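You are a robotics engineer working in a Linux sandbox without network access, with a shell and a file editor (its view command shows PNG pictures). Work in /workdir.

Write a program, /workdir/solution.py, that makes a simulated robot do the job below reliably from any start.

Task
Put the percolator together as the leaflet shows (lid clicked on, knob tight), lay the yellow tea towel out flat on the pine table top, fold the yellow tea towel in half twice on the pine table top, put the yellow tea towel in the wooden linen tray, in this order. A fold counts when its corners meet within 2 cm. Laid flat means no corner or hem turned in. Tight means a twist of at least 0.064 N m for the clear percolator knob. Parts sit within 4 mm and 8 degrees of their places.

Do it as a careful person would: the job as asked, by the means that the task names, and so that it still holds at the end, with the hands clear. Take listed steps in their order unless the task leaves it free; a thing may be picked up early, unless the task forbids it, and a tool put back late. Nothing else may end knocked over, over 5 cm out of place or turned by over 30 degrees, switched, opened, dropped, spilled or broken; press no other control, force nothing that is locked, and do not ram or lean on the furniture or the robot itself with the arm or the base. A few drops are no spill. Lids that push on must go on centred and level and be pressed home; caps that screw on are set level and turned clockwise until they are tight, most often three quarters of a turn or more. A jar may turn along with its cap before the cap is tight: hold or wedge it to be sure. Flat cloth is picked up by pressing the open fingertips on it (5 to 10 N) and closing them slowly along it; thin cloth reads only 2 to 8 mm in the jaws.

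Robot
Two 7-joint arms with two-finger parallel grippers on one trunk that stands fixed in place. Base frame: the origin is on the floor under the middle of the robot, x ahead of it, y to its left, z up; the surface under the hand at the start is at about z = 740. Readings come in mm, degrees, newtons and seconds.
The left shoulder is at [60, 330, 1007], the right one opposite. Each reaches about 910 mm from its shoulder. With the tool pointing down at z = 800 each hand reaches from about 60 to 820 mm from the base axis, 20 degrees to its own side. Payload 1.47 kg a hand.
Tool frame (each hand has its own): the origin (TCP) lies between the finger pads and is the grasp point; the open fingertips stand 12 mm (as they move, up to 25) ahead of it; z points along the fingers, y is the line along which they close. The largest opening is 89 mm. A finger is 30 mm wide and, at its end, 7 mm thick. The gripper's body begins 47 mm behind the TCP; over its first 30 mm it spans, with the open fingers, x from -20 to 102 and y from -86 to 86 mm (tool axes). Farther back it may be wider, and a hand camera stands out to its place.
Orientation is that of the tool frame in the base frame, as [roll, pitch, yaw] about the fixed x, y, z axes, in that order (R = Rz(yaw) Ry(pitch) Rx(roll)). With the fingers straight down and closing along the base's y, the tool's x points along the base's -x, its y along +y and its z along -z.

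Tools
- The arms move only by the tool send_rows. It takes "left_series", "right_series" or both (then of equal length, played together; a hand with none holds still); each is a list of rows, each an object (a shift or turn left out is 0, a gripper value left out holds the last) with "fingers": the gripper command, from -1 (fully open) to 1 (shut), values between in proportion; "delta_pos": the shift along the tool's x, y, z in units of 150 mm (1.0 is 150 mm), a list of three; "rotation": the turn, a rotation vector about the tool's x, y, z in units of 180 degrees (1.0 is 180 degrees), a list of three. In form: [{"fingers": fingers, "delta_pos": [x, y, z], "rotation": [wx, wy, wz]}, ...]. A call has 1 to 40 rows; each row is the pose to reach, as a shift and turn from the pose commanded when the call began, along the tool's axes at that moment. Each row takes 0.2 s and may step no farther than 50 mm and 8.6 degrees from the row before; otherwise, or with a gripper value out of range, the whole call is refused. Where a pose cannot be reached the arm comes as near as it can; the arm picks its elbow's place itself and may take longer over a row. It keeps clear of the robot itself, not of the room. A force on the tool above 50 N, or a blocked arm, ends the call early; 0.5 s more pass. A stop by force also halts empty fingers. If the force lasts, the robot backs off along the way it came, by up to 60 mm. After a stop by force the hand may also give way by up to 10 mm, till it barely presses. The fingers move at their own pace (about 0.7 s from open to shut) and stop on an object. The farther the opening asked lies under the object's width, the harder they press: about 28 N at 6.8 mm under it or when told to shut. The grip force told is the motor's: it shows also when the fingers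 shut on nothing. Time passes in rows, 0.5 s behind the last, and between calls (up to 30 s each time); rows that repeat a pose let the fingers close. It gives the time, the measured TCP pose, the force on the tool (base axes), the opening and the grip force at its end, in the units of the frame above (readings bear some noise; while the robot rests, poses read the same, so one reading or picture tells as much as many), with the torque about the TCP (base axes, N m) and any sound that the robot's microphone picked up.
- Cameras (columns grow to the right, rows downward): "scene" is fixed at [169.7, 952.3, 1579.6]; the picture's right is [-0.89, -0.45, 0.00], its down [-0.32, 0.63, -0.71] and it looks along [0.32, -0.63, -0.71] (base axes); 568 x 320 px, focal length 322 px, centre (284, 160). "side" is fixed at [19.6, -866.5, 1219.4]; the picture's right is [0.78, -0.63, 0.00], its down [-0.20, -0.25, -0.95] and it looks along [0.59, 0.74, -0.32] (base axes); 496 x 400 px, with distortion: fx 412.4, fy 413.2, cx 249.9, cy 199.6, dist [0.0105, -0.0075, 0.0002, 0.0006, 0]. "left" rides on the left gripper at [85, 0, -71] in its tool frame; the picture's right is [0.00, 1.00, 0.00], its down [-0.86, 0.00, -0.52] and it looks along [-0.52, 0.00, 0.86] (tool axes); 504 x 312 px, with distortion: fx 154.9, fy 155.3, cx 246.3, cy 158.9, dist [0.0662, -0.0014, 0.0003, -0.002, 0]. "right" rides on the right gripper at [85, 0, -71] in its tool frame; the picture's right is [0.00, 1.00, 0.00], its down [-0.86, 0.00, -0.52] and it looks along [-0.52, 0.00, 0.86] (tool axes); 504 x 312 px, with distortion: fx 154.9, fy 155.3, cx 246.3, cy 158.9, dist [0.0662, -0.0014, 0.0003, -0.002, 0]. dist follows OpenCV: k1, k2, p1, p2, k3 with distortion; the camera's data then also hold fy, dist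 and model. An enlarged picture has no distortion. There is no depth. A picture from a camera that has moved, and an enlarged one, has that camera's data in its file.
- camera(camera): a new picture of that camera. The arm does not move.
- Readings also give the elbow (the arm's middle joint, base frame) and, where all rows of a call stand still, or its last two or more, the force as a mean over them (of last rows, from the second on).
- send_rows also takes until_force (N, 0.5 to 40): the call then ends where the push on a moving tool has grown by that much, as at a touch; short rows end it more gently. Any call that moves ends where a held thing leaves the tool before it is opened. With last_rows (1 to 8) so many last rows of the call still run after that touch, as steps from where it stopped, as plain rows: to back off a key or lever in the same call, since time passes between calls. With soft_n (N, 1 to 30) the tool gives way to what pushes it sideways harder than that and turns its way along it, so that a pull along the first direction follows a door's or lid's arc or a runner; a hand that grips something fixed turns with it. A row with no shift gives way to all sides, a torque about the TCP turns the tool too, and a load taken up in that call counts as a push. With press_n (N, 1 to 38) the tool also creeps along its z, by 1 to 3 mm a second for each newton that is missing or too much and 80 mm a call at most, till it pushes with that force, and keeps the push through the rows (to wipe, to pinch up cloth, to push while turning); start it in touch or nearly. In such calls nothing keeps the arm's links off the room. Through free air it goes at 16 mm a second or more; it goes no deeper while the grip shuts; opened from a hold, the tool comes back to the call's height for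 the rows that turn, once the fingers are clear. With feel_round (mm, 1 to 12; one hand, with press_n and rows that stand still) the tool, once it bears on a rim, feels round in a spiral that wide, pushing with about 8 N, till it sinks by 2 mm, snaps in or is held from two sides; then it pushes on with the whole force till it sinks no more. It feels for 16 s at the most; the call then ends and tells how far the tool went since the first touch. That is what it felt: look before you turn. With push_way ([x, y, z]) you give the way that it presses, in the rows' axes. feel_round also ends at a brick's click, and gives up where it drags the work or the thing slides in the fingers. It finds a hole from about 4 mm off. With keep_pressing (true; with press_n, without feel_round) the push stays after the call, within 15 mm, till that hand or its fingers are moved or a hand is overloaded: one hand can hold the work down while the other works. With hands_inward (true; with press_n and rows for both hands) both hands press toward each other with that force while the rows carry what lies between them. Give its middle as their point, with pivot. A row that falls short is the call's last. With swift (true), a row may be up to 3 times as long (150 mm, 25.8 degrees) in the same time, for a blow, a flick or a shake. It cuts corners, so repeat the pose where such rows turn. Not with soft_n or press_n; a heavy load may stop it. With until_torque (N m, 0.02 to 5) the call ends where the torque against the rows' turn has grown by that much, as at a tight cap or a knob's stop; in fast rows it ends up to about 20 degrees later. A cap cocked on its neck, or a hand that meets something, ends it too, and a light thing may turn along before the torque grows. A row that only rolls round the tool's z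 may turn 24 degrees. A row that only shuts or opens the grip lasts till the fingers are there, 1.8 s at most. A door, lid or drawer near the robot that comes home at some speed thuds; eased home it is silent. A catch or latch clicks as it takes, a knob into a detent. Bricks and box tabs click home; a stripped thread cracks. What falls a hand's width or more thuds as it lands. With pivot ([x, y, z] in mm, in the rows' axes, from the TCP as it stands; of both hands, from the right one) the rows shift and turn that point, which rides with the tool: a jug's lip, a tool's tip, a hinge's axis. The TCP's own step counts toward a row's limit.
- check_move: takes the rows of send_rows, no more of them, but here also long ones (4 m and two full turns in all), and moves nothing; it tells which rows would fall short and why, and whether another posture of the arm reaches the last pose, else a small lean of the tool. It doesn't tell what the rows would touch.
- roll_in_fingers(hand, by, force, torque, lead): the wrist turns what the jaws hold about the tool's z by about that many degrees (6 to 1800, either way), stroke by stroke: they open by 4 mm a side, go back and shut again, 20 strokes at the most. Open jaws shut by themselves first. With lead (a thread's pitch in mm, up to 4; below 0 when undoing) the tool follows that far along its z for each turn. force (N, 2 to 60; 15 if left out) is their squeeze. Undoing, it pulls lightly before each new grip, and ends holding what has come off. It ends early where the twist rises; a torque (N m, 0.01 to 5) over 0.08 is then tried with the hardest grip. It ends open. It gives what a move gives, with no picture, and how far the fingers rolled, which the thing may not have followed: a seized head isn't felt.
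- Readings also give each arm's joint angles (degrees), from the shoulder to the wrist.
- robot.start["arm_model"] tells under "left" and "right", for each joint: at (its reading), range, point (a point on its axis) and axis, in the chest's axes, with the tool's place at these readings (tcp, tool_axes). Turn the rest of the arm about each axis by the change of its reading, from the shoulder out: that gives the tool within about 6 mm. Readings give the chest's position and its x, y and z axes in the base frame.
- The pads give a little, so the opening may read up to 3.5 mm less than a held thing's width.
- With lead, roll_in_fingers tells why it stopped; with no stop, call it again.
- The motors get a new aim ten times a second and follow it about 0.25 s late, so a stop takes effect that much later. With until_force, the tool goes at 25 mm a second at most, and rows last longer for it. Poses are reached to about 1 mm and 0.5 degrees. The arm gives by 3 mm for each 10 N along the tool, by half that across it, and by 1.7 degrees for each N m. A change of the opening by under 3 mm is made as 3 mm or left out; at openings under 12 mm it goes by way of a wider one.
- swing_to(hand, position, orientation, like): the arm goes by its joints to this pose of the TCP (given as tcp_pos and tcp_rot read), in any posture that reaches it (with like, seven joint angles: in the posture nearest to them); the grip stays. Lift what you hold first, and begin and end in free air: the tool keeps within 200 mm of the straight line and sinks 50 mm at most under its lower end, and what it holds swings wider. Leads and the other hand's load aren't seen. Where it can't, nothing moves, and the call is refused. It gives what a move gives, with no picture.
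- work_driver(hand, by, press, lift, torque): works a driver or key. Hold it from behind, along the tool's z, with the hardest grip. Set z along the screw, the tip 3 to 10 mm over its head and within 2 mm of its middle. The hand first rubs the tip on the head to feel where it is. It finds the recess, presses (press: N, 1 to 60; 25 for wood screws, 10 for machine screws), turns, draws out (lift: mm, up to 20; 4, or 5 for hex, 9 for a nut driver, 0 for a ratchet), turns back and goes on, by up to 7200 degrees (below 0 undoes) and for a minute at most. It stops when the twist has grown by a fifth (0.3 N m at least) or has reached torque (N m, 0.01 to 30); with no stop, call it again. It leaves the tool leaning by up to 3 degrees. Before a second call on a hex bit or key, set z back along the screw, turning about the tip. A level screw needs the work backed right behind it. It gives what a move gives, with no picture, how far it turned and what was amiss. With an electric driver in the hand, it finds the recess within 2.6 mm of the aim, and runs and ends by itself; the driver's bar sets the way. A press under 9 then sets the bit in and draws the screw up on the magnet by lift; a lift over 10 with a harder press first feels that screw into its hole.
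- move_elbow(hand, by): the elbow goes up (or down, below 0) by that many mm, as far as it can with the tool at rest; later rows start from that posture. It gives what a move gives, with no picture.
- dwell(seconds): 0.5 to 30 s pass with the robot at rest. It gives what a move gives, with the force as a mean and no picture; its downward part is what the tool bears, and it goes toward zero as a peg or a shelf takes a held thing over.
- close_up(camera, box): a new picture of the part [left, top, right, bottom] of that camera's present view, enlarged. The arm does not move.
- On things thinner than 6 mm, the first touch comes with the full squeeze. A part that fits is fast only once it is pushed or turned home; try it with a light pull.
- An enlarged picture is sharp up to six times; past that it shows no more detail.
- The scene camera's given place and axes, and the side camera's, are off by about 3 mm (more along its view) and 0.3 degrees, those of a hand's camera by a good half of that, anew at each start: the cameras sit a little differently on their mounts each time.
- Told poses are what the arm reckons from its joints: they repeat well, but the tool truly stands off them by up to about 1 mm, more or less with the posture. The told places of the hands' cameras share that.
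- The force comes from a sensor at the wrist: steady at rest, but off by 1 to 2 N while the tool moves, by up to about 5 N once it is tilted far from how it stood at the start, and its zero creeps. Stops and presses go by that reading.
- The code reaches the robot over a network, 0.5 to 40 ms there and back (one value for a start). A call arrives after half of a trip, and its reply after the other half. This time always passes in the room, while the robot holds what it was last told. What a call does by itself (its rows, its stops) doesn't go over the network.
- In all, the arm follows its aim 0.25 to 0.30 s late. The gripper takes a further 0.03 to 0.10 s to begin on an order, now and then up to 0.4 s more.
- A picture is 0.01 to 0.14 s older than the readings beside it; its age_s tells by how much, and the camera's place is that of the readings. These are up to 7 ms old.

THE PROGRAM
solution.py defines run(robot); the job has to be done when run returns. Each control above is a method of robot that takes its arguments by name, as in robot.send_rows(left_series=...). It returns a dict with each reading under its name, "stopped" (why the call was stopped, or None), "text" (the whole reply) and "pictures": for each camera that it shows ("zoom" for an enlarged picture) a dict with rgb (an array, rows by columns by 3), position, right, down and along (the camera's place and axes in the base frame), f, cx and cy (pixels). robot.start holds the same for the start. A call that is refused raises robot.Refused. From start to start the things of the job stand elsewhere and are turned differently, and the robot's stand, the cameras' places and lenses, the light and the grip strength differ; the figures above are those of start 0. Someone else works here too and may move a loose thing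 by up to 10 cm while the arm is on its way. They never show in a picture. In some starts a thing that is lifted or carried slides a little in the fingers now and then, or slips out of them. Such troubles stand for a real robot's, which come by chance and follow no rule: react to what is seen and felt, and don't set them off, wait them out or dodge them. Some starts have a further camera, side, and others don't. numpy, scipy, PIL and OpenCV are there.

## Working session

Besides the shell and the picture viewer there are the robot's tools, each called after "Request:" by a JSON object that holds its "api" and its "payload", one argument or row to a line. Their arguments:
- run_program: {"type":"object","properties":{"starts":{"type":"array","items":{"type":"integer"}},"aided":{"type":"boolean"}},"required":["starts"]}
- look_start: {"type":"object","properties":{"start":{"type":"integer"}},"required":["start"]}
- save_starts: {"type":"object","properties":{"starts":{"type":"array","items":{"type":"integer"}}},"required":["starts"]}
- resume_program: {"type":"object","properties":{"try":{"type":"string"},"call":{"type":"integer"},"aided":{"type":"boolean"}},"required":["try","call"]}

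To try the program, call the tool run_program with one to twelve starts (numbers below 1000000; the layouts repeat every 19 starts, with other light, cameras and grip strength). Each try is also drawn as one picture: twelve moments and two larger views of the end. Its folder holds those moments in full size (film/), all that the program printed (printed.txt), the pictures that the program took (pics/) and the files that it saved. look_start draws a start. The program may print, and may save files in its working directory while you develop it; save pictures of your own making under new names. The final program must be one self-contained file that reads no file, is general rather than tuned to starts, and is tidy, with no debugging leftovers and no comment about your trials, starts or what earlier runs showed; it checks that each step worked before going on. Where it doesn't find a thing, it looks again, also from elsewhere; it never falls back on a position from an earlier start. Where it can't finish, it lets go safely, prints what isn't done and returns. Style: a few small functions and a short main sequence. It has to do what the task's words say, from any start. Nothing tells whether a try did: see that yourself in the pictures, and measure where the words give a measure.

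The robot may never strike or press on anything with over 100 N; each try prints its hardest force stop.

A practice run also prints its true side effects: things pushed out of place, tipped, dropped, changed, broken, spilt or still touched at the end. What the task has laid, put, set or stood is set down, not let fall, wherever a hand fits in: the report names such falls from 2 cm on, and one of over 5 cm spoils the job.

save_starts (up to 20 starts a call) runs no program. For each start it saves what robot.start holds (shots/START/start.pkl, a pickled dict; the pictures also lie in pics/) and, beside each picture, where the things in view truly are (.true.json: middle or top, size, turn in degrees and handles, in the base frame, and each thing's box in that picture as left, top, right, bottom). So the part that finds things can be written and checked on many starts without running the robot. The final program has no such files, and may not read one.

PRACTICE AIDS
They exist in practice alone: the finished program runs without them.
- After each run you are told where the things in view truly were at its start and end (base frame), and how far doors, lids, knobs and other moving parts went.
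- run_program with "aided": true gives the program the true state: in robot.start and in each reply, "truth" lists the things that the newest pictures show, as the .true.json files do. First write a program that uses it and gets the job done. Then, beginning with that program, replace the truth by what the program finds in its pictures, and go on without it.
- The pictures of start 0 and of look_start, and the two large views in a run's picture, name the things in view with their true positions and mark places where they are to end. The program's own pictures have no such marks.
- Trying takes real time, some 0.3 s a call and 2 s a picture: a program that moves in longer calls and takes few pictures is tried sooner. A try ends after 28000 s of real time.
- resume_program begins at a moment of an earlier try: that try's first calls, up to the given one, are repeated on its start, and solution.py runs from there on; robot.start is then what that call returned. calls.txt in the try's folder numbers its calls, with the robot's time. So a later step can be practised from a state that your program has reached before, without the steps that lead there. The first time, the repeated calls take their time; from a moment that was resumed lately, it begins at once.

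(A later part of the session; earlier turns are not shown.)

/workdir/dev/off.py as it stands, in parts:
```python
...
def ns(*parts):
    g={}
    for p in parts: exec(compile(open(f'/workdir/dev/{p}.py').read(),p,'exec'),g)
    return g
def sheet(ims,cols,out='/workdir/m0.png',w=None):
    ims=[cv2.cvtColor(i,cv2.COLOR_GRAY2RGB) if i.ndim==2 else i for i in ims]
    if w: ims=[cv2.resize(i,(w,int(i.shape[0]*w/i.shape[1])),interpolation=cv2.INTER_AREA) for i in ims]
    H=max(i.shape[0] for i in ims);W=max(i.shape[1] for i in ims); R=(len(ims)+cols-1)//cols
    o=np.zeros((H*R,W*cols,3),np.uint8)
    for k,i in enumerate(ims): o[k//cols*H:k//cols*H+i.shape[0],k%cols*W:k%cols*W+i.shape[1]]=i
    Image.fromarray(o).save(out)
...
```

Request:
{"api": "run_program", "payload": {
  "starts": [0,2,4,5,9,12,14,15],
  "aided": true
}}

```text
start 0: the program ran to its end; ended at 525 s after 262 calls; force stops 0; side effects: linen box was pushed out of place; picture: runs/040_start0/film.png
truly, at the start (base frame, mm): percolator pot middle [642.0, 453.0, 802.0], turned -110.0 degrees; pump stem middle [478.0, 328.0, 808.0], turned -87.0 degrees; grounds basket middle [470.0, 421.0, 764.0], turned -87.0 degrees; spreader plate middle [367.0, 337.0, 750.0], turned -87.0 degrees; percolator lid middle [365.0, 462.0, 756.0], turned -87.0 degrees; clear percolator knob middle [468.0, 510.0, 758.0], turned -87.0 degrees; yellow tea towel middle [495.0, 66.0, 764.0], its own corners [[411.0, -12.0, 741.0], [472.0, 118.0, 741.0], [432.0, 136.0, 741.0], [576.0, -43.0, 741.0]], 21% lying open; pine table top top [670.0, 98.0, 740.0], turned 90.0 degrees; linen box top [506.0, -154.0, 746.0], turned -92.0 degrees; wooden linen tray middle [506.0, -154.0, 762.0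], turned -92.0 degrees; draining tray middle [415.0, 415.0, 746.0], turned -87.0 degrees; percolator leaflet middle [770.0, 98.0, 873.0], turned -90.0 degrees
truly, at the end (base frame, mm): percolator pot middle [642.0, 453.0, 802.0], turned -110.0 degrees; pump stem middle [478.0, 328.0, 808.0], turned -87.0 degrees; grounds basket middle [470.0, 421.0, 764.0], turned -87.0 degrees; spreader plate middle [367.0, 337.0, 750.0], turned -87.0 degrees; percolator lid middle [365.0, 462.0, 756.0], turned -87.0 degrees; clear percolator knob middle [468.0, 510.0, 758.0], turned -87.0 degrees; yellow tea towel middle [413.0, -208.0, 756.0], its own corners [[492.0, -34.0, 742.0], [438.0, -235.0, 741.0], [486.0, -207.0, 741.0], [394.0, -62.0, 745.0]], 27% lying open; pine table top top [670.0, 98.0, 740.0], turned 90.0 degrees; linen box top [444.0, -428.0, 746.0], turned -90.0 degrees; wooden linen tray middle [444.0, -428.0, 762.0], turned -90.0 degrees; ginger tin middle [435.0, -635.0, 778.0], turned -95.0 degrees; nutmeg tin middle [515.0, -635.0, 778.0], turned -84.0 degrees; percolator leaflet middle [770.0, 98.0, 873.0], turned -90.0 degrees; paprika tin middle [440.0, -730.0, 778.0], turned -86.0 degrees

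start 2: the program ran to its end; ended at 469 s after 277 calls; force stops 0; side effects: linen box was pushed out of place; picture: runs/040_start2/film.png
truly, at the start (base frame, mm): percolator pot middle [570.0, 303.0, 802.0], turned 85.0 degrees; pump stem middle [438.0, 140.0, 808.0], turned -85.0 degrees; grounds basket middle [427.0, 232.0, 764.0], turned -85.0 degrees; spreader plate middle [327.0, 146.0, 750.0], turned -85.0 degrees; percolator lid middle [321.0, 271.0, 756.0], turned -85.0 degrees; clear percolator knob middle [423.0, 321.0, 758.0], turned -85.0 degrees; yellow tea towel middle [436.0, -98.0, 770.0], its own corners [[349.0, -153.0, 741.0], [428.0, -42.0, 741.0], [373.0, -4.0, 741.0], [545.0, -186.0, 781.0]], 19% lying open; pine table top top [620.0, -52.0, 740.0], turned 90.0 degrees; linen box top [427.0, -305.0, 746.0], turned -66.0 degrees; draining tray middle [373.0, 225.0, 746.0], turned -85.0 degrees; wooden linen tray middle [427.0, -305.0, 762.0], turned -66.0 degrees
truly, at the end (base frame, mm): percolator pot middle [570.0, 303.0, 802.0], turned 85.0 degrees; pump stem middle [438.0, 140.0, 808.0], turned -85.0 degrees; grounds basket middle [427.0, 232.0, 764.0], turned -85.0 degrees; spreader plate middle [327.0, 146.0, 750.0], turned -85.0 degrees; percolator lid middle [321.0, 271.0, 756.0], turned -85.0 degrees; clear percolator knob middle [423.0, 321.0, 758.0], turned -85.0 degrees; yellow tea towel middle [450.0, -219.0, 743.0], its own corners [[467.0, -479.0, 741.0], [302.0, -241.0, 744.0], [467.0, 44.0, 742.0], [263.0, -213.0, 745.0]], 59% lying open; pine table top top [620.0, -52.0, 740.0], turned 90.0 degrees; linen box top [395.0, -622.0, 746.0], turned -90.0 degrees; wooden linen tray middle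 [395.0, -622.0, 762.0], turned -90.0 degrees; percolator leaflet middle [720.0, -52.0, 873.0], turned -90.0 degrees

start 4: the program ran to its end; ended at 507 s after 265 calls; force stops 1, the hardest at 50 N; side effects: linen box was pushed out of place; picture: runs/040_start4/film.png
truly, at the start (base frame, mm): percolator pot middle [597.0, 314.0, 802.0], turned -53.0 degrees; pump stem middle [441.0, 218.0, 808.0], turned -92.0 degrees; grounds basket middle [442.0, 311.0, 764.0], turned -92.0 degrees; spreader plate middle [332.0, 237.0, 750.0], turned -92.0 degrees; percolator lid middle [341.0, 362.0, 756.0], turned -92.0 degrees; clear percolator knob middle [448.0, 400.0, 758.0], turned -92.0 degrees; yellow tea towel middle [431.0, -59.0, 765.0], its own corners [[345.0, -129.0, 741.0], [420.0, 2.0, 741.0], [378.0, 32.0, 744.0], [528.0, -143.0, 741.0]], 20% lying open; pine table top top [670.0, -2.0, 740.0], turned 90.0 degrees; linen box top [485.0, -324.0, 746.0], turned -85.0 degrees; wooden linen tray middle [485.0, -324.0, 762.0], turned -85.0 degrees; draining tray middle [387.0, 310.0, 746.0], turned -92.0 degrees; percolator leaflet middle [766.0, -23.0, 873.0], turned -91.0 degrees
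truly, at the end (base frame, mm): percolator pot middle [597.0, 314.0, 802.0], turned -53.0 degrees; pump stem middle [441.0, 218.0, 808.0], turned -92.0 degrees; grounds basket middle [442.0, 311.0, 764.0], turned -92.0 degrees; spreader plate middle [332.0, 237.0, 750.0], turned -92.0 degrees; percolator lid middle [341.0, 362.0, 756.0], turned -92.0 degrees; clear percolator knob middle [448.0, 400.0, 758.0], turned -92.0 degrees; yellow tea towel middle [378.0, -100.0, 743.0], its own corners [[288.0, 116.0, 743.0], [295.0, -315.0, 741.0], [307.0, -316.0, 744.0], [301.0, 112.0, 745.0]], 51% lying open; pine table top top [670.0, -2.0, 740.0], turned 90.0 degrees; linen box top [444.0, -534.0, 746.0], turned -90.0 degrees; wooden linen tray middle [444.0, -534.0, 762.0], turned -90.0 degrees; percolator leaflet middle [766.0, -23.0, 873.0], turned -91.0 degrees; ginger tin middle [435.0, -735.0, 778.0], turned -95.0 degrees

start 5: the program ran to its end; ended at 537 s after 286 calls; force stops 0; side effects: linen box was pushed out of place; picture: runs/040_start5/film.png
truly, at the start (base frame, mm): percolator pot middle [557.0, 432.0, 802.0], turned 156.0 degrees; pump stem middle [402.0, 332.0, 808.0], turned -88.0 degrees; grounds basket middle [396.0, 425.0, 764.0], turned -88.0 degrees; spreader plate middle [291.0, 343.0, 750.0], turned -88.0 degrees; percolator lid middle [291.0, 468.0, 756.0], turned -88.0 degrees; clear percolator knob middle [395.0, 514.0, 758.0], turned -88.0 degrees; yellow tea towel middle [452.0, 87.0, 769.0], its own corners [[370.0, 15.0, 741.0], [440.0, 128.0, 741.0], [395.0, 168.0, 741.0], [536.0, 1.0, 741.0]], 19% lying open; pine table top top [620.0, 98.0, 740.0], turned 90.0 degrees; linen box top [436.0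, -236.0, 746.0], turned -94.0 degrees; percolator leaflet middle [714.0, 105.0, 873.0], turned -89.0 degrees; draining tray middle [341.0, 420.0, 746.0], turned -88.0 degrees; wooden linen tray middle [436.0, -236.0, 762.0], turned -94.0 degrees; swivel spout middle [650.0, 655.0, 792.0], turned -90.0 degrees
truly, at the end (base frame, mm): percolator pot middle [557.0, 432.0, 802.0], turned 156.0 degrees; pump stem middle [402.0, 332.0, 808.0], turned -88.0 degrees; grounds basket middle [396.0, 425.0, 764.0], turned -88.0 degrees; spreader plate middle [291.0, 343.0, 750.0], turned -88.0 degrees; percolator lid middle [291.0, 468.0, 756.0], turned -88.0 degrees; clear percolator knob middle [395.0, 514.0, 758.0], turned -88.0 degrees; yellow tea towel middle [437.0, -78.0, 764.0], its own corners [[391.0, -151.0, 741.0], [438.0, -101.0, 741.0], [379.0, -81.0, 741.0], [408.0, -145.0, 742.0]], 15% lying open; pine table top top [620.0, 98.0, 740.0], turned 90.0 degrees; linen box top [396.0, -421.0, 746.0], turned -90.0 degrees; wooden linen tray middle [396.0, -421.0, 762.0], turned -90.0 degrees; ginger tin middle [385.0, -635.0, 778.0], turned -95.0 degrees; nutmeg tin middle [465.0, -635.0, 778.0], turned -84.0 degrees; paprika tin middle [390.0, -730.0, 778.0], turned -86.0 degrees; moving label middle [605.0, -615.0, 815.0], turned -90.0 degrees; percolator leaflet middle [714.0, 105.0, 873.0], turned -89.0 degrees; oregano tin middle [470.0, -730.0, 778.0], turned -93.0 degrees

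start 9: the program ran to its end; ended at 487 s after 229 calls; force stops 0; side effects: linen box was pushed out of place; picture: runs/040_start9/film.png
truly, at the start (base frame, mm): percolator pot middle [585.0, 344.0, 802.0], turned 6.0 degrees; pump stem middle [401.0, 196.0, 808.0], turned -99.0 degrees; grounds basket middle [413.0, 288.0, 764.0], turned -99.0 degrees; spreader plate middle [295.0, 229.0, 750.0], turned -99.0 degrees; percolator lid middle [319.0, 351.0, 756.0], turned -99.0 degrees; clear percolator knob middle [430.0, 376.0, 758.0], turned -99.0 degrees; yellow tea towel middle [461.0, 15.0, 769.0], its own corners [[373.0, -44.0, 741.0], [462.0, 75.0, 741.0], [404.0, 115.0, 743.0], [535.0, -88.0, 741.0]], 20% lying open; pine table top top [620.0, -2.0, 740.0], turned 90.0 degrees; linen box top [409.0, -358.0, 746.0], turned -88.0 degrees; draining tray middle [358.0, 294.0, 746.0], turned -99.0 degrees; percolator leaflet middle [676.0, 32.0, 873.0], turned -93.0 degrees; swivel spout middle [650.0, 555.0, 792.0], turned -90.0 degrees; spout rest middle [653.0, 555.0, 763.0], turned -90.0 degrees; wooden linen tray middle [409.0, -358.0, 762.0], turned -88.0 degrees
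truly, at the end (base frame, mm): percolator pot middle [585.0, 344.0, 802.0], turned 6.0 degrees; pump stem middle [401.0, 196.0, 808.0], turned -99.0 degrees; grounds basket middle [413.0, 288.0, 764.0], turned -99.0 degrees; spreader plate middle [295.0, 229.0, 750.0], turned -99.0 degrees; percolator lid middle [319.0, 351.0, 756.0], turned -99.0 degrees; clear percolator knob middle [430.0, 376.0, 758.0], turned -99.0 degrees; yellow tea towel middle [416.0, -125.0, 743.0], its own corners [[605.0, 33.0, 748.0], [563.0, -330.0, 755.0], [234.0, -336.0, 743.0], [290.0, 95.0, 748.0]], 90% lying open; pine table top top [620.0, -2.0, 740.0], turned 90.0 degrees; linen box top [394.0, -559.0, 746.0], turned -90.0 degrees; wooden linen tray middle [394.0, -559.0, 762.0], turned -90.0 degrees; percolator leaflet middle [702.0, 37.0, 873.0], turned -90.0 degrees; ginger tin middle [385.0, -746.0, 778.0], turned -95.0 degrees; nutmeg tin middle [465.0, -735.0, 778.0], turned -84.0 degrees

start 12: the program ran to its end; ended at 438 s after 242 calls; force stops 0; side effects: linen box was pushed out of place; picture: runs/040_start12/film.png
truly, at the start (base frame, mm): percolator pot middle [561.0, 339.0, 802.0], turned -48.0 degrees; pump stem middle [406.0, 251.0, 808.0], turned -87.0 degrees; grounds basket middle [399.0, 343.0, 764.0], turned -87.0 degrees; spreader plate middle [296.0, 260.0, 750.0], turned -87.0 degrees; percolator lid middle [293.0, 385.0, 756.0], turned -87.0 degrees; clear percolator knob middle [397.0, 432.0, 758.0], turned -87.0 degrees; yellow tea towel middle [452.0, -18.0, 765.0], its own corners [[366.0, -88.0, 741.0], [435.0, 27.0, 743.0], [410.0, 65.0, 742.0], [537.0, -123.0, 741.0]], 21% lying open; pine table top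 top [620.0, -2.0, 740.0], turned 90.0 degrees; linen box top [452.0, -253.0, 746.0], turned -83.0 degrees; wooden linen tray middle [452.0, -253.0, 762.0], turned -83.0 degrees; draining tray middle [344.0, 338.0, 746.0], turned -87.0 degrees; percolator leaflet middle [720.0, -2.0, 873.0], turned -90.0 degrees
truly, at the end (base frame, mm): percolator pot middle [561.0, 339.0, 802.0], turned -48.0 degrees; pump stem middle [406.0, 251.0, 808.0], turned -87.0 degrees; grounds basket middle [399.0, 343.0, 764.0], turned -87.0 degrees; spreader plate middle [296.0, 260.0, 750.0], turned -87.0 degrees; percolator lid middle [293.0, 385.0, 756.0], turned -87.0 degrees; clear percolator knob middle [397.0, 432.0, 758.0], turned -87.0 degrees; yellow tea towel middle [340.0, -83.0, 742.0], its own corners [[255.0, -302.0, 741.0], [254.0, 132.0, 741.0], [261.0, 132.0, 743.0], [268.0, -299.0, 743.0]], 50% lying open; pine table top top [620.0, -2.0, 740.0], turned 90.0 degrees; linen box top [396.0, -508.0, 746.0], turned -90.0 degrees; wooden linen tray middle [396.0, -508.0, 762.0], turned -90.0 degrees; percolator leaflet middle [720.0, -2.0, 873.0], turned -90.0 degrees; ginger tin middle [385.0, -735.0, 778.0], turned -95.0 degrees; nutmeg tin middle [465.0, -735.0, 778.0], turned -84.0 degrees

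start 14: the program ran to its end; ended at 501 s after 242 calls; force stops 0; side effects: linen box was pushed out of place; picture: runs/040_start14/film.png
truly, at the start (base frame, mm): percolator pot middle [592.0, 458.0, 802.0], turned -95.0 degrees; pump stem middle [425.0, 320.0, 808.0], turned -97.0 degrees; grounds basket middle [433.0, 412.0, 764.0], turned -97.0 degrees; spreader plate middle [318.0, 348.0, 750.0], turned -97.0 degrees; percolator lid middle [336.0, 471.0, 756.0], turned -97.0 degrees; clear percolator knob middle [447.0, 500.0, 758.0], turned -97.0 degrees; yellow tea towel middle [423.0, 42.0, 767.0], its own corners [[333.0, -22.0, 741.0], [399.0, 74.0, 741.0], [370.0, 124.0, 741.0], [503.0, -60.0, 741.0]], 20% lying open; pine table top top [620.0, 98.0, 740.0], turned 90.0 degrees; linen box top [430.0, -255.0, 746.0], turned -97.0 degrees; percolator leaflet middle [670.0, 143.0, 873.0], turned -80.0 degrees; wooden linen tray middle [430.0, -255.0, 762.0], turned -97.0 degrees; draining tray middle [378.0, 416.0, 746.0], turned -97.0 degrees
truly, at the end (base frame, mm): percolator pot middle [592.0, 458.0, 802.0], turned -95.0 degrees; pump stem middle [425.0, 320.0, 808.0], turned -97.0 degrees; grounds basket middle [433.0, 412.0, 764.0], turned -97.0 degrees; spreader plate middle [318.0, 348.0, 750.0], turned -97.0 degrees; percolator lid middle [336.0, 471.0, 756.0], turned -97.0 degrees; clear percolator knob middle [447.0, 500.0, 758.0], turned -97.0 degrees; yellow tea towel middle [447.0, -30.0, 741.0], its own corners [[327.0, -274.0, 751.0], [246.0, 153.0, 741.0], [572.0, 214.0, 741.0], [631.0, -203.0, 764.0]], 99% lying open; pine table top top [620.0, 98.0, 740.0], turned 90.0 degrees; linen box top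 [396.0, -433.0, 746.0], turned -90.0 degrees; wooden linen tray middle [396.0, -433.0, 762.0], turned -90.0 degrees; ginger tin middle [385.0, -635.0, 778.0], turned -95.0 degrees; nutmeg tin middle [465.0, -635.0, 778.0], turned -84.0 degrees; moving label middle [605.0, -615.0, 815.0], turned -90.0 degrees; paprika tin middle [390.0, -730.0, 778.0], turned -86.0 degrees; percolator leaflet middle [705.0, 133.0, 873.0], turned -88.0 degrees; oregano tin middle [470.0, -730.0, 778.0], turned -93.0 degrees

start 15: the program ran to its end; ended at 496 s after 247 calls; force stops 0; side effects: linen box was pushed out of place; picture: runs/040_start15/film.png
truly, at the start (base frame, mm): percolator pot middle [606.0, 266.0, 802.0], turned 86.0 degrees; pump stem middle [476.0, 191.0, 808.0], turned -81.0 degrees; grounds basket middle [458.0, 283.0, 764.0], turned -81.0 degrees; spreader plate middle [365.0, 188.0, 750.0], turned -81.0 degrees; percolator lid middle [349.0, 312.0, 756.0], turned -81.0 degrees; clear percolator knob middle [447.0, 371.0, 758.0], turned -81.0 degrees; yellow tea towel middle [463.0, -31.0, 768.0], its own corners [[381.0, -100.0, 741.0], [449.0, 25.0, 741.0], [402.0, 39.0, 741.0], [544.0, -154.0, 741.0]], 23% lying open; pine table top top [670.0, -2.0, 740.0], turned 90.0 degrees; linen box top [463.0, -290.0, 746.0], turned -79.0 degrees; draining tray middle [405.0, 271.0, 746.0], turned -81.0 degrees; wooden linen tray middle [463.0, -290.0, 762.0], turned -79.0 degrees
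truly, at the end (base frame, mm): percolator pot middle [606.0, 266.0, 802.0], turned 86.0 degrees; pump stem middle [476.0, 191.0, 808.0], turned -81.0 degrees; grounds basket middle [458.0, 283.0, 764.0], turned -81.0 degrees; spreader plate middle [365.0, 188.0, 750.0], turned -81.0 degrees; percolator lid middle [349.0, 312.0, 756.0], turned -81.0 degrees; clear percolator knob middle [447.0, 371.0, 758.0], turned -81.0 degrees; yellow tea towel middle [451.0, -150.0, 741.0], its own corners [[282.0, -368.0, 741.0], [318.0, 39.0, 741.0], [625.0, 64.0, 746.0], [616.0, -362.0, 749.0]], 98% lying open; pine table top top [670.0, -2.0, 740.0], turned 90.0 degrees; linen box top [446.0, -576.0, 746.0], turned -90.0 degrees; wooden linen tray middle [446.0, -576.0, 762.0], turned -90.0 degrees; percolator leaflet middle [770.0, -2.0, 873.0], turned -90.0 degrees; ginger tin middle [432.0, -763.0, 778.0], turned -98.0 degrees
```

```bash
cd /workdir; ./ev.py 040 190 | cut -c1-1500
```

```text
== 0 VAR 31 46 |1  0.206 r7.3 |2  0.206 TRAIL 239 -0 TROUBLE trails too short |3  0.219 r2.1 |4  0.286 [-0.73 -0.79 -0.89] TRAIL 393 0 l1.0 ! not in the hand |5  0.277 [-0.2 -0.49 -0.53] r2.1 |6  0.321 [0.45] TRAIL 298 0 l2.8 W466/2.8/2.1 |7  0.396 r3.5 |8  0.299 [0.25 -0.11] TRAIL 336 -0 l3.1 W486/3.1/3.5 |9  0.46 [0.71 0.58] HEM 01 [38 0 46 0] l2.8 r3.5 W353/2.8/3.5 |10  0.558 [0.5 0.48 -0.76] r1.0 STOP t 435 l [329 450 1080 70. 0 -0. ] F [0. 0. -0] gap 88 0 21 right hand: the held thing left the tool; the commanded pose is now th STOP t 435 r [446. 189 1249 -44 28 37. ] F [0 0 0. ] gap 0 22 21 right hand: the held thing left the tool; the commanded pose is now th TROUBLE could not be carried on |11  0.177 r5.2 |12  0.265 TRAIL 215 0 TROUBLE trails too short |13  0.262
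== 12 VAR 38 36 |1  0.204 r3.6 |2  0.374 [-0.4] TRAIL 369 0 l2.4 W467/2.4/3.2 |3  0.543 [0.91 -0.1 -0.59] HEM 01 [60 0 45 0] l4.1 r2.4 W412/4.1/2.8 |4  0.868 [1.16] HEM 16 [45 0 45 0] l2.4 r2.8 W410/2.4/2.4 |5  0.999 [1.18 1.15] <0 [1 -4 1 -3] 2 4 4> FOLD1 l2.4 r2.0 {2:13} |6  0.502 [1.15 1.06] <3 [-0 -3 5. -6. ] 2 8 3> FOLD2 SHORT ['l' [268 127 943] [267 118 832 0 0 -1] 'r' [411 124 941] [411 123 832 -180 0 -1]] ['row 15: the arm would meet the other arm; short by 9 mm an ! out of reach {2:13} |7  0.502 [1.15 1.07] <3 [-0 -2 4 -6] 2 8 2> FOLD2 SHORT ['l' [268 127 941] [267 118 832 0 0 -1] 'r' [412 122 941] [411 123 832 -180 0 -1]] ['row 15: the arm would meet the other arm; short by 9 mm an ! out of reach {2:13} |8  0.502 [1.15 1.07] <3 [0 -3. 4 -6] 2 8 4> FOLD2 SHORT ['l' [268 127 942] [267 119 832 0 0 -1] 'r' [410 124 939] [411 123 832 -180 0 -1]] ['row 15: the arm would meet the other arm; short by 9 mm an ! out of reach {2:13} |9  0.502 [1.15 1.06] <3 [-0 -2 5 -6] 2 7 4> FOLD2 SHORT ['l' [268 128 942] [267 119 832 0 0 -1] 'r' [411 123 939] [411 123 832 -180 0 -1]] ['row 15: the arm would meet the other arm; short by 9 mm an ! out of reach {2:13} |10  0.502 [1.15 1.06] <3 [-0 -3 4 -6] 2 7 3> FOLD2 SHORT ['l' [268 127 942] [267 119 832 0 0 -1] 'r' [412 122 940] [411 123 832 -180 0 -1]] ['row 15: the arm would meet the other arm; short by 9 mm an ! out of reach {2:13} |11  0.502 [1.15 1.07] <3 [-0 -3 5 -5] 2 8 3> FOLD2 SHORT ['l' [268 127 942] [267 118 832 0 0 -1] 'r' [411 
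== 14 VAR 31 36 |1  0.203 r3.6 |2  0.392 [0.08 -1.02] TRAIL 341 -1 l3.6 W425/3.2/2.8 |3  0.519 [0.94 0.89 0.85] HEM 04 [47 0 38 0] l3.2 r2.4 W362/3.2/2.4 |4  0.836 [0.98 0.98 0.84] HEM 08 [38 0 65 0] l2.4 r11.6 W366/2.0/11.2 |5  0.997 [1.16 -0.11] <0 [5 -3 -9 -3] 6 23 8> HEM 16 [38 0 38 3] r2.4 |6  0.53 TRAIL 442 1 l2.0 W500/2.0/2.0 |7  0.557 [1.03 0.68 0.45] HEM 13 [51 0 38 0] l3.6 r2.4 W405/3.6/2.4 |8  0.907 [1.17 0.99 0.75] HEM 17 [38 0 38 0] l2.4 r2.4 W406/2.4/2.4 |9  0.995 [1.07 1.04 1.01] <0 [2. -0 -4 -2. ] 1 17 25> HEM 17 [38 0 48 0] l2.4 r2.4 W412/2.4/2.4 |10  0.923 [1.07 1.06 1.03] HEM 17 [38 0 65 0] l1.6 r2.4 W399/1.6/2.4 |11  0.958 [1.17 1.04 1.0]
== 15 VAR 31 46 |1  0.219 r2.5 |2  0.378 [-0.53 -0.72] TRAIL 384 0 l2.0 W501/2.0/2.5 |3  0.556 [1.14 0.87 0.28] HEM 14 [38 0 38 0] l2.0 r2.5 W409/2.0/2.5 |4  0.977 [1.16 1.02] <0 [3 1 -13 -9. ] 3 14 20> HEM 16 [38 0 38 0] l2.0 r2.5 W411/2.0/2.5 |5  0.962 [1.12] <0 [-6 -6 -5 -5] 2 30 41> HEM 12 [38 0 38 0] l6.0 r6.8 W411/2.0/1.5 |6  0.976 [1.17] <0 [-4 -0 -0 -7] 1 30 41> HEM 17 [38 0 38 0] l2.0 r6.8 W412/2.0/2.0 |7  0.969 [1.14] <0 [-4 1 -6 -10] 2 30 42> HEM 14 [38 0 38 0] l6.8 r6.0 W404/2.0/2.0 |8  0.97 [1.15] <0 [-5 -2 -2 -8] 1 30 41> HEM 15 [38 0 38 0] l2.5 r6.5 W405/2.5/2.0 |9  0.969 [1.15] <0 [-4 -2 -2 -9] 1 31 43> HEM 15 [38 0 38 0] l5.5 r6.0 W405/2.0/2.0 |10  0.973 [1.14] <0 [-4 1 -4 -8] 2 30 43> HEM 14 [38 0 38 0] l6.0 r6.5 W408/2.0/2.0 |11  0.968 [1.15]
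== 2 VAR 31 46 |1  0.294 r0.0 ! not in the hand |2  0.284 r0.0 ! not in the hand |3  0.271 r0.8 ! not in the hand |4  0.27 r7.2 |5  0.329 TRAIL 311 0 l5.5 W458/2.1/1.5 |6  0.461 [0.03 0.02 -0.05] r0.0 ! not in the hand |7  0.527 [0.58 0.43 0.21] HEM 08 [64 0 38 0] l2.1 r0.0 ! not in the hand |8  0.49 [0.81 0.48 0.12] HEM 01 [46 3 38 0] r2.5 |9  0.306 [0.04 -0.14 -0.44] TRAIL 338 -2 l1.5 W457/1.5/2.5 TROUBLE was not found TROUBLE was not found TROUBLE was not found |10  0.338 [0.72 0.59 0.07]
== 4 VAR 38 36 |1  0.191 r1.9 |2  0.259 [0.75] TRAIL 312 1 l2.9 W430/2.9/1.9 |3  0.381 [0.11 0.03 -0.19] r7.0 |4  0.375 TRAIL 368 0 l2.6 W500/2.6/2.6 |5  0.533 [0.93 0.8] HEM 03 [45 0 46 0] l2.6 r2.6 W406/2.6/2.6 |6  0.948 [1.16 1.04] <0 [0 -24 -24 4] 5 19 7> HEM 16 [45 0 45 0] STOP t 278 l [310 90 765 90 1 0. ] F [-1. 0 2] gap 35 0 5 left hand: the force on the tool passed its limit at 50 N the readings STOP t 278 r [347 -307. 765 -79 1 0] F [-0 0 3] gap 29 0 5 left hand: the force on the tool passed its limit at 50 N the readings l2.9 r2.9 W397/2.9/2.9 |7  0.961 [1.17 0.89] <0 [3 -4 -14 -18] 3 18 5> HEM 17 [45 0 45 0] l2.6 r2.6 W408/2.6/2.6 |8  0.992 [1.18 1.18] <0 [-0 -3 -1 -5] 1 5 5> FOLD1 l1.9 r2.9 {2:13} |9  0.505 [1.07 1.05] <3 [-0 -3 2 -1] 1 8 4> FOLD2 SHORT ['l' [300 113 942] [300 104 832 1 0 -1] 'r' [444 106 939] [444 106 832 -178 0 -1]] ['row 15: the arm would meet the other arm; short by 9 mm an ! out of reach {2:13} |10  0.505 [1.07 1.04] <3 [-0 -3 2 -2] 1 8 5> FOLD2 SHORT ['l' [300 113 942] [300 104 832 1 0 -1] 'r' [444 105 940] [444 106 832 -178 0 -1]] ['row 15: the arm would meet the other arm; short by 9 mm an ! out of reach {2:13} |11  0.504 [1.07 1.05] <3 [-0 -3 2 -2] 1 8 4> FOLD2 SHORT ['l' [300 113 942] [300 104 832 1 0 -1] 'r' [444 106 939] [444 106 832 -178 0 -1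]] ['row 15: the arm would meet the other arm; short by 9 mm an ! out of reach {2:13} |12  0.505 [1.06 1.04] <3 [-0 -3 2 -1. ] 1 8 4> FOLD2 SHORT ['l' [299 120 944] [299 104 832 1 0 -1] 'r' [444 
== 5 VAR 38 36 |1  0.232 r5.5 |2  0.267 TRAIL 275 -5 l0.0 ! not in the hand |3  0.211 r0.0 ! not in the hand |4  0.219 r0.0 ! not in the hand |5  0.218 STOP t 223 l [330. 450 1079 69 0 -0] F [-0 0 -0] gap 88 0 5 right hand: the held thing left the tool; the commanded pose is now the STOP t 223 r [472. 11 763 -107 -0 0. ] F [-0 0 1] gap 48 0 5 right hand: the held thing left the tool; the commanded pose is now the r0.8 ! not in the hand |6  0.214 r6.8 TROUBLE was not found |7  0.159 r2.1 |8  0.36 [0.32 0.32] TRAIL 394 -5 l0.0 ! not in the hand |9  0.29 [0.17 0.15 0.04] r2.5 |10  0.383 [0.72 0.43 -0.06] TRAIL 318 0 l4.0 W447/2.5/2.5 |11  0.636 [0.66 -0.15 -0.69] HEM 06 [60 0 70 0] l1.1 r7.2 W405/0.8/6.8 STOP t 513 l [286 212 1129 84 -11 -0] F [0 0. -0] gap 0 11 5 left hand: the held thing left the tool; the commanded pose is now the STOP t 513 r [286 -190 1129 -45 -12. 0] F [0. 0 -0] gap 6 4 5 left hand: the held thing left the tool; the commanded pose is now the TROUBLE could not be carried on |12  0.19
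== 9 VAR 38 36 |1  0.198 r2.1 |2  0.258 TRAIL 304 0 l7.6 W478/1.6/2.1 |3  0.496 [0.64 0.62 0.61] HEM 04 [70 0 46 0] l2.3 r2.8 W379/2.3/2.3 |4  0.914 [1.17] <0 [-0 -33 -31 -1] 10 38 12> HEM 17 [45 0 45 0] l2.3 r2.3 W410/2.3/2.3 |5  0.997 [1.18 1.15] <0 [-0 -3 0 -1. ] 0 4 4> FOLD1 l2.1 r2.1 {2:18} |6  0.507 [1.01] <3 [-3 -2 4 -3] 3 27 3> r2.8 |7  0.269 TRAIL 263 0 TROUBLE trails too short |8  0.303 [-0.74 -0.74] r2.3 |9  0.388 TRAIL 421 0 l2.3 W499/2.3/2.3 |10  0.551 [1.0 0.84] HEM 1 [50 0 45 0] l3.7 r4.4 W385/3.7/2.3 |11  0.891 [1.17]
```

View /workdir/m0.png

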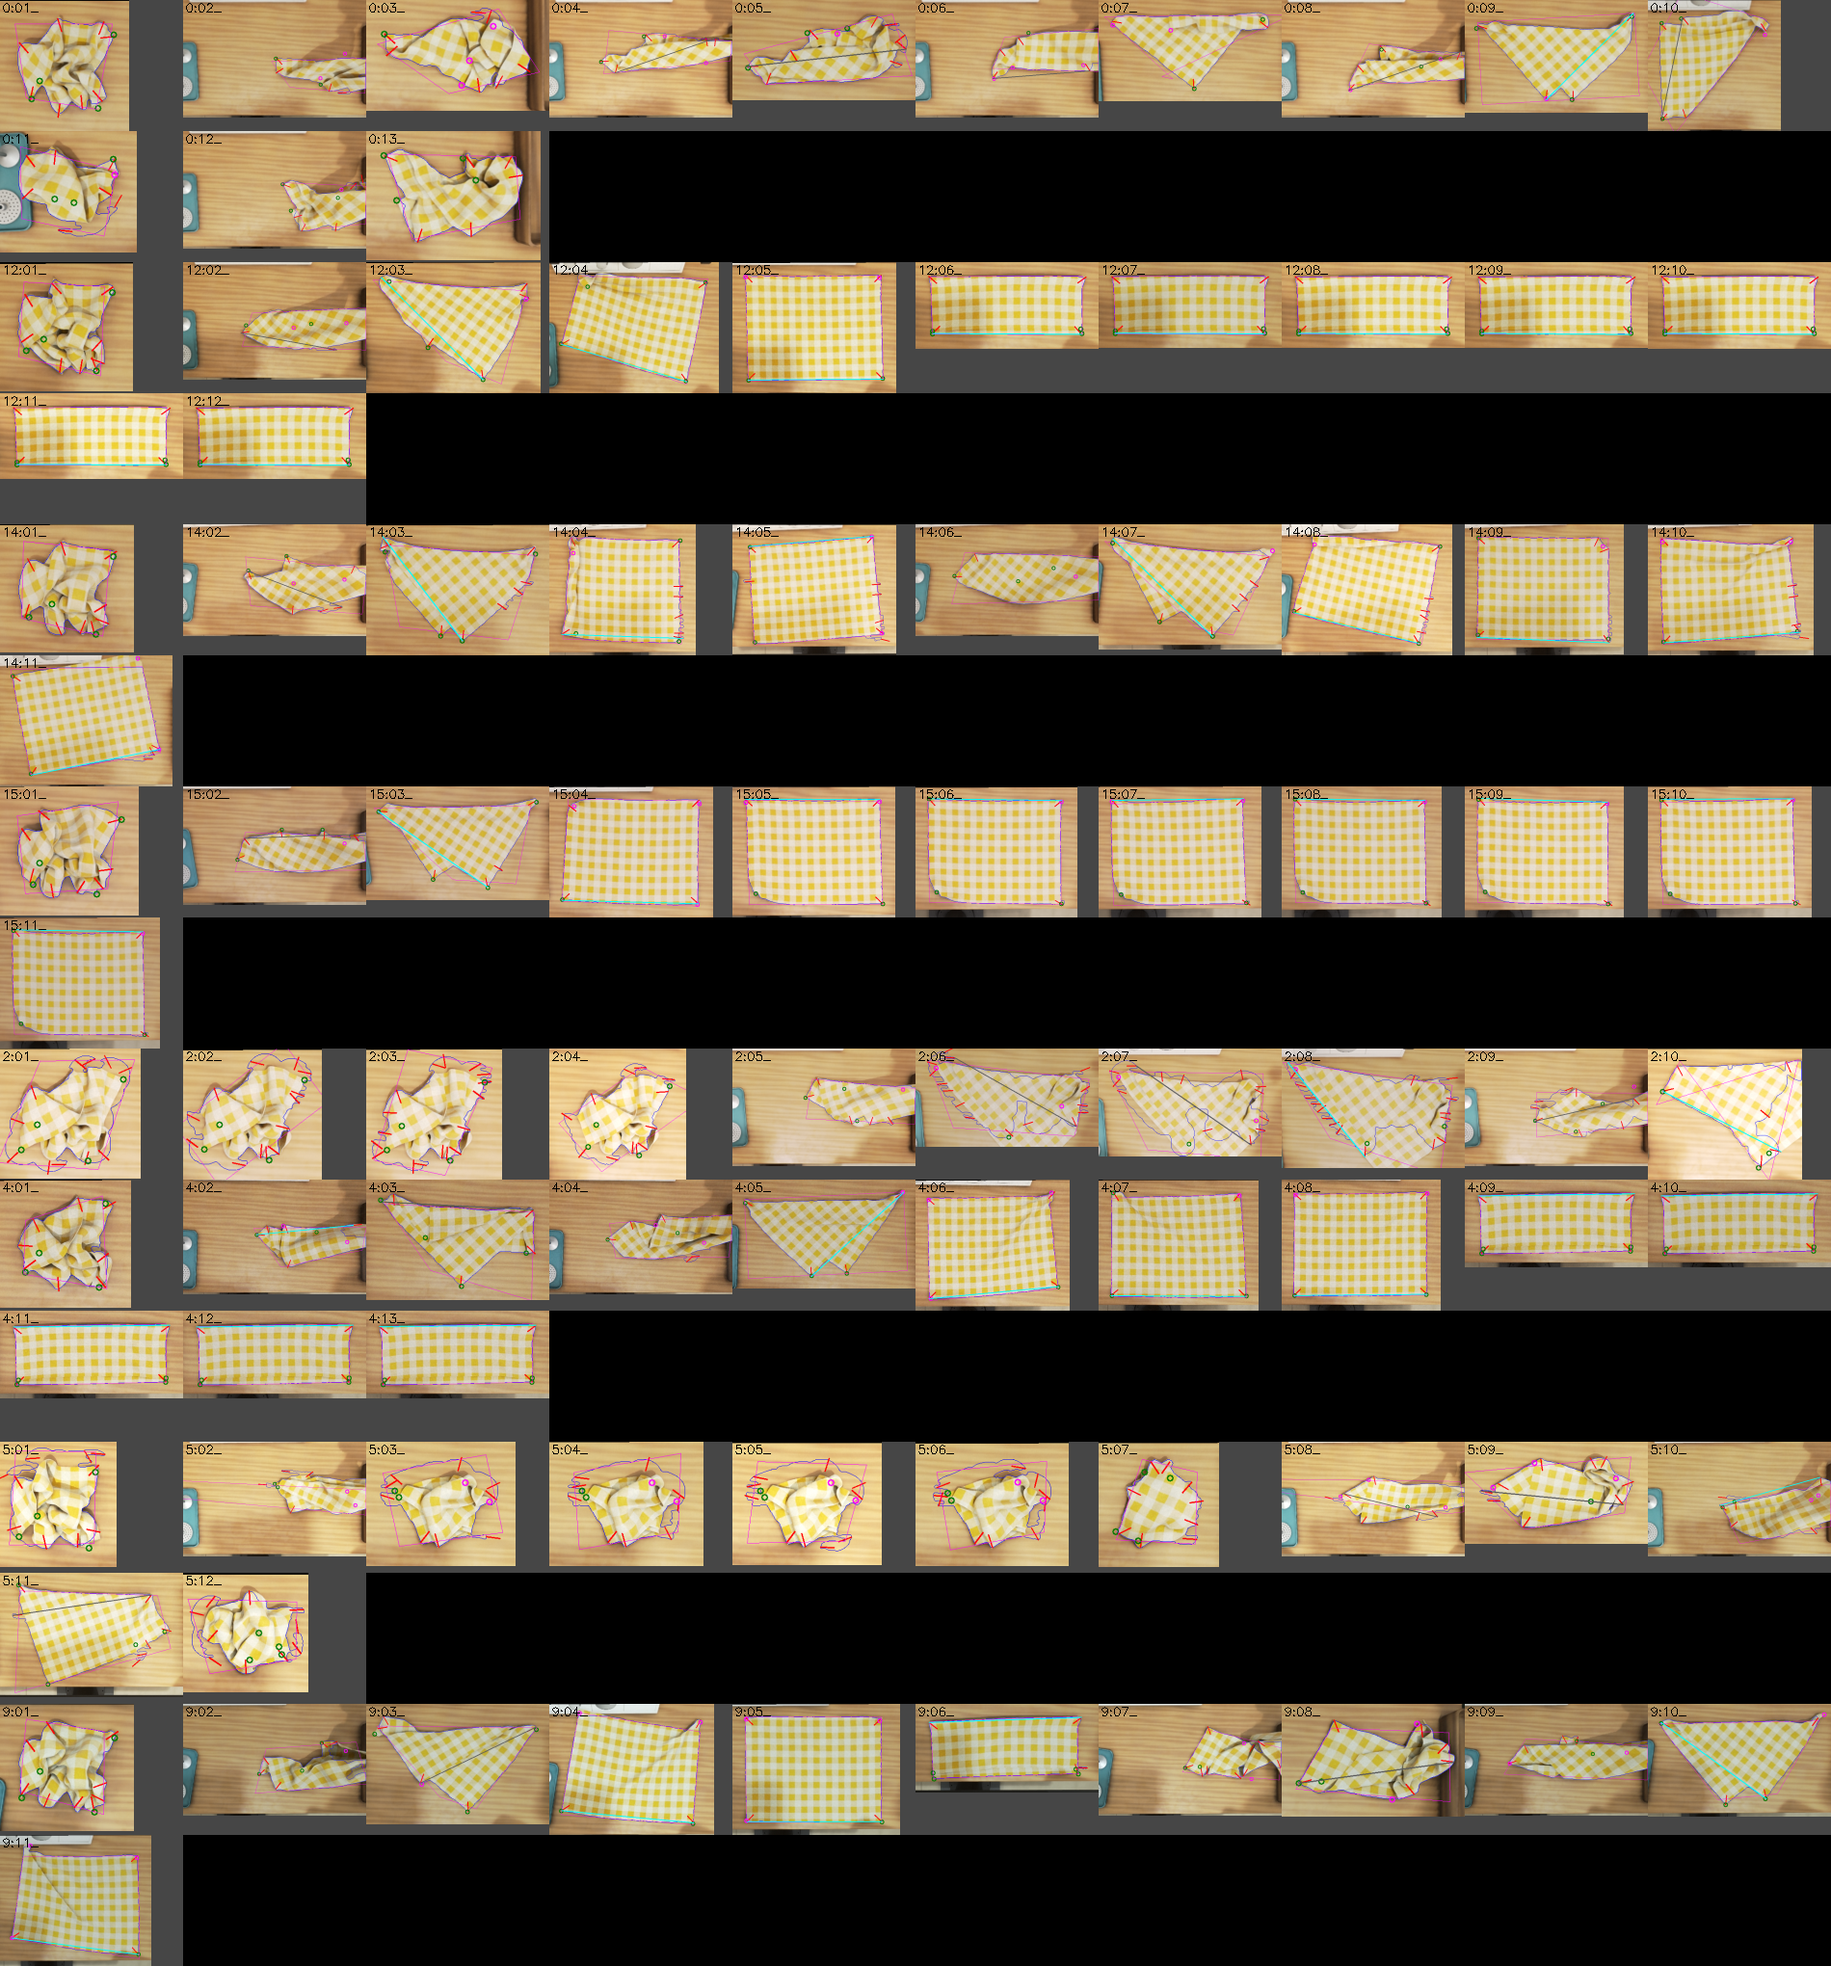

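```bash
cd /workdir; python3 - <<'E'
import sys; sys.path.insert(0,'dev')
from off import *
fs=['040_start2/q02_','040_start2/q07_','040_start2/q10_','040_start5/q03_','040_start14/q05_','040_start9/q06_']
ims=[]
for f in fs:
    d=np.load(f'runs/{f}.npz'); im=d['rgb'][::-1,::-1]; k=min(620/im.shape[1],460/im.shape[0]); ims.append(cv2.resize(im,None,fx=k,fy=k,interpolation=cv2.INTER_CUBIC))
sheet(ims,3)
E
```

```text
(no output)
```

View /workdir/m0.png

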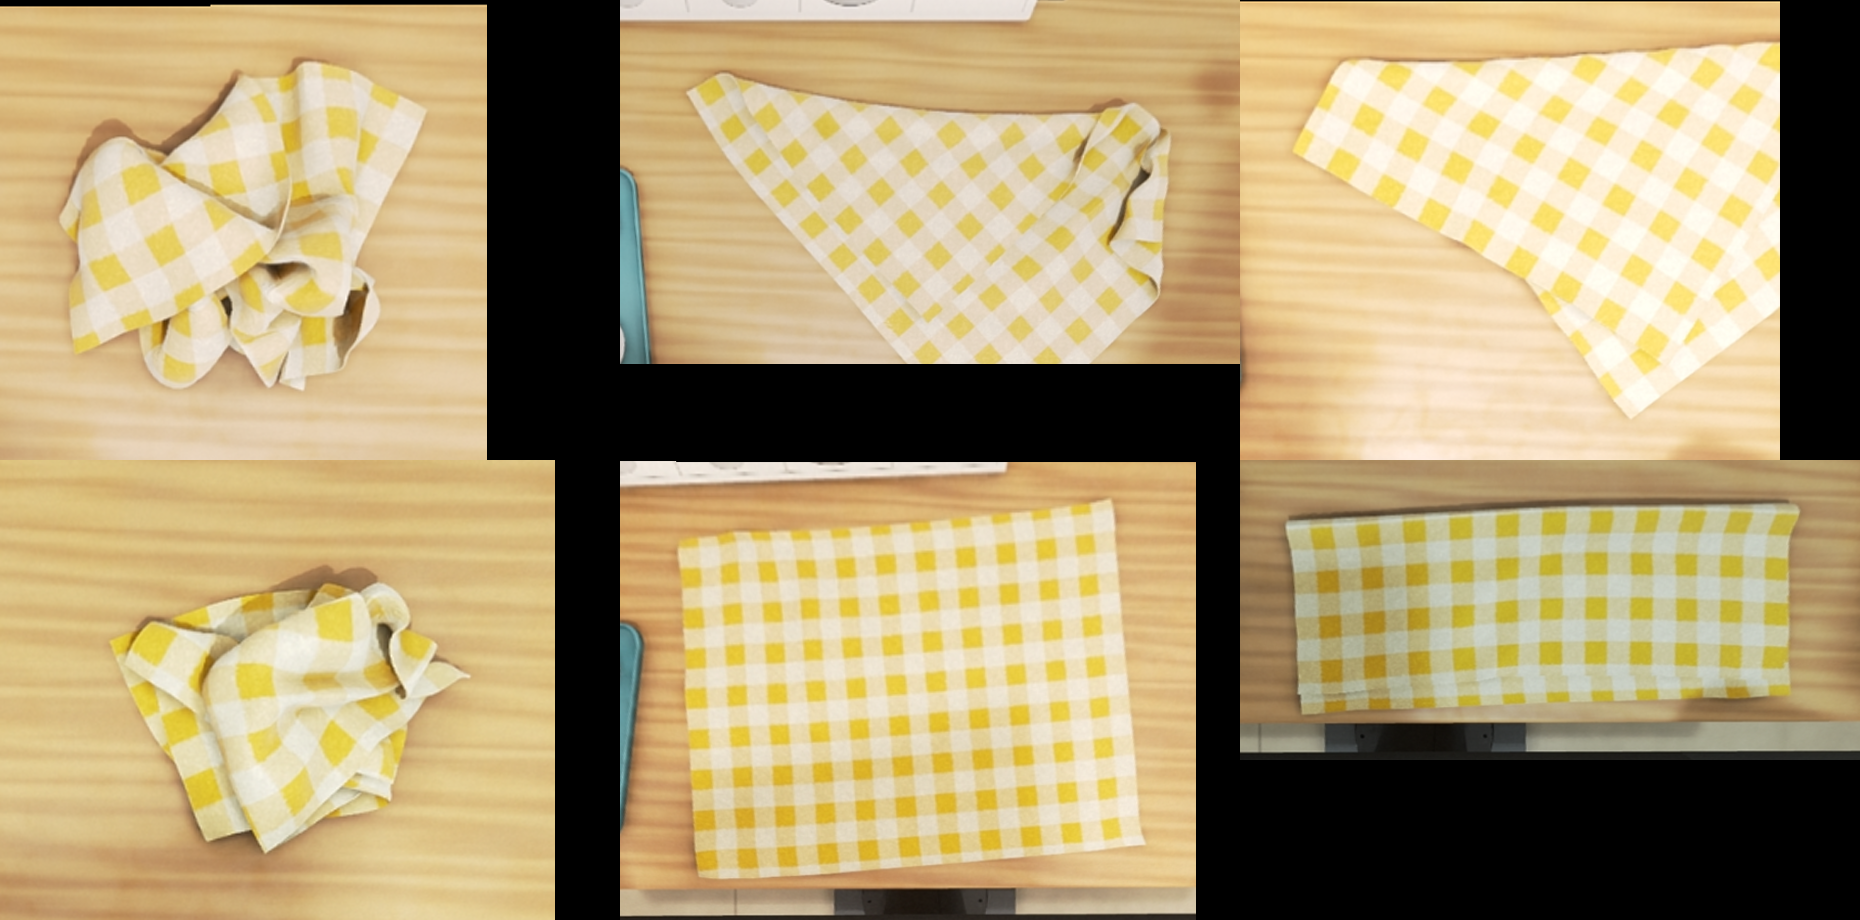

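```bash
cd /workdir; python3 - <<'E'
import sys; sys.path.insert(0,'dev')
from off import *
g=ns('p0_head','p2_view')
fs=['040_start2/q02_','040_start2/q10_','040_start5/q03_','040_start14/q05_']
ims=[]
for f in fs:
    d=np.load(f'runs/{f}.npz'); im=np.ascontiguousarray(d['rgb'][::-1,::-1]); k=min(470/im.shape[1],380/im.shape[0])
    r,y,b=g['tints'](im)
    F=cv2.GaussianBlur(im.astype(np.float32),(0,0),0.8)
    gx,gy=np.gradient(F,axis=(0,1)); e=np.sqrt((gx**2+gy**2).sum(-1))
    lab=cv2.cvtColor(F/255,cv2.COLOR_RGB2Lab)
    for c in ((lab[...,1]+8)*8,(lab[...,2])*3.2,(lab[...,0]-55)*5.5,e*16):
        ims.append(cv2.resize(np.clip(c,0,255).astype(np.uint8),None,fx=k,fy=k,interpolation=cv2.INTER_CUBIC))
sheet(ims,4)
E
```

```text
(no output)
```

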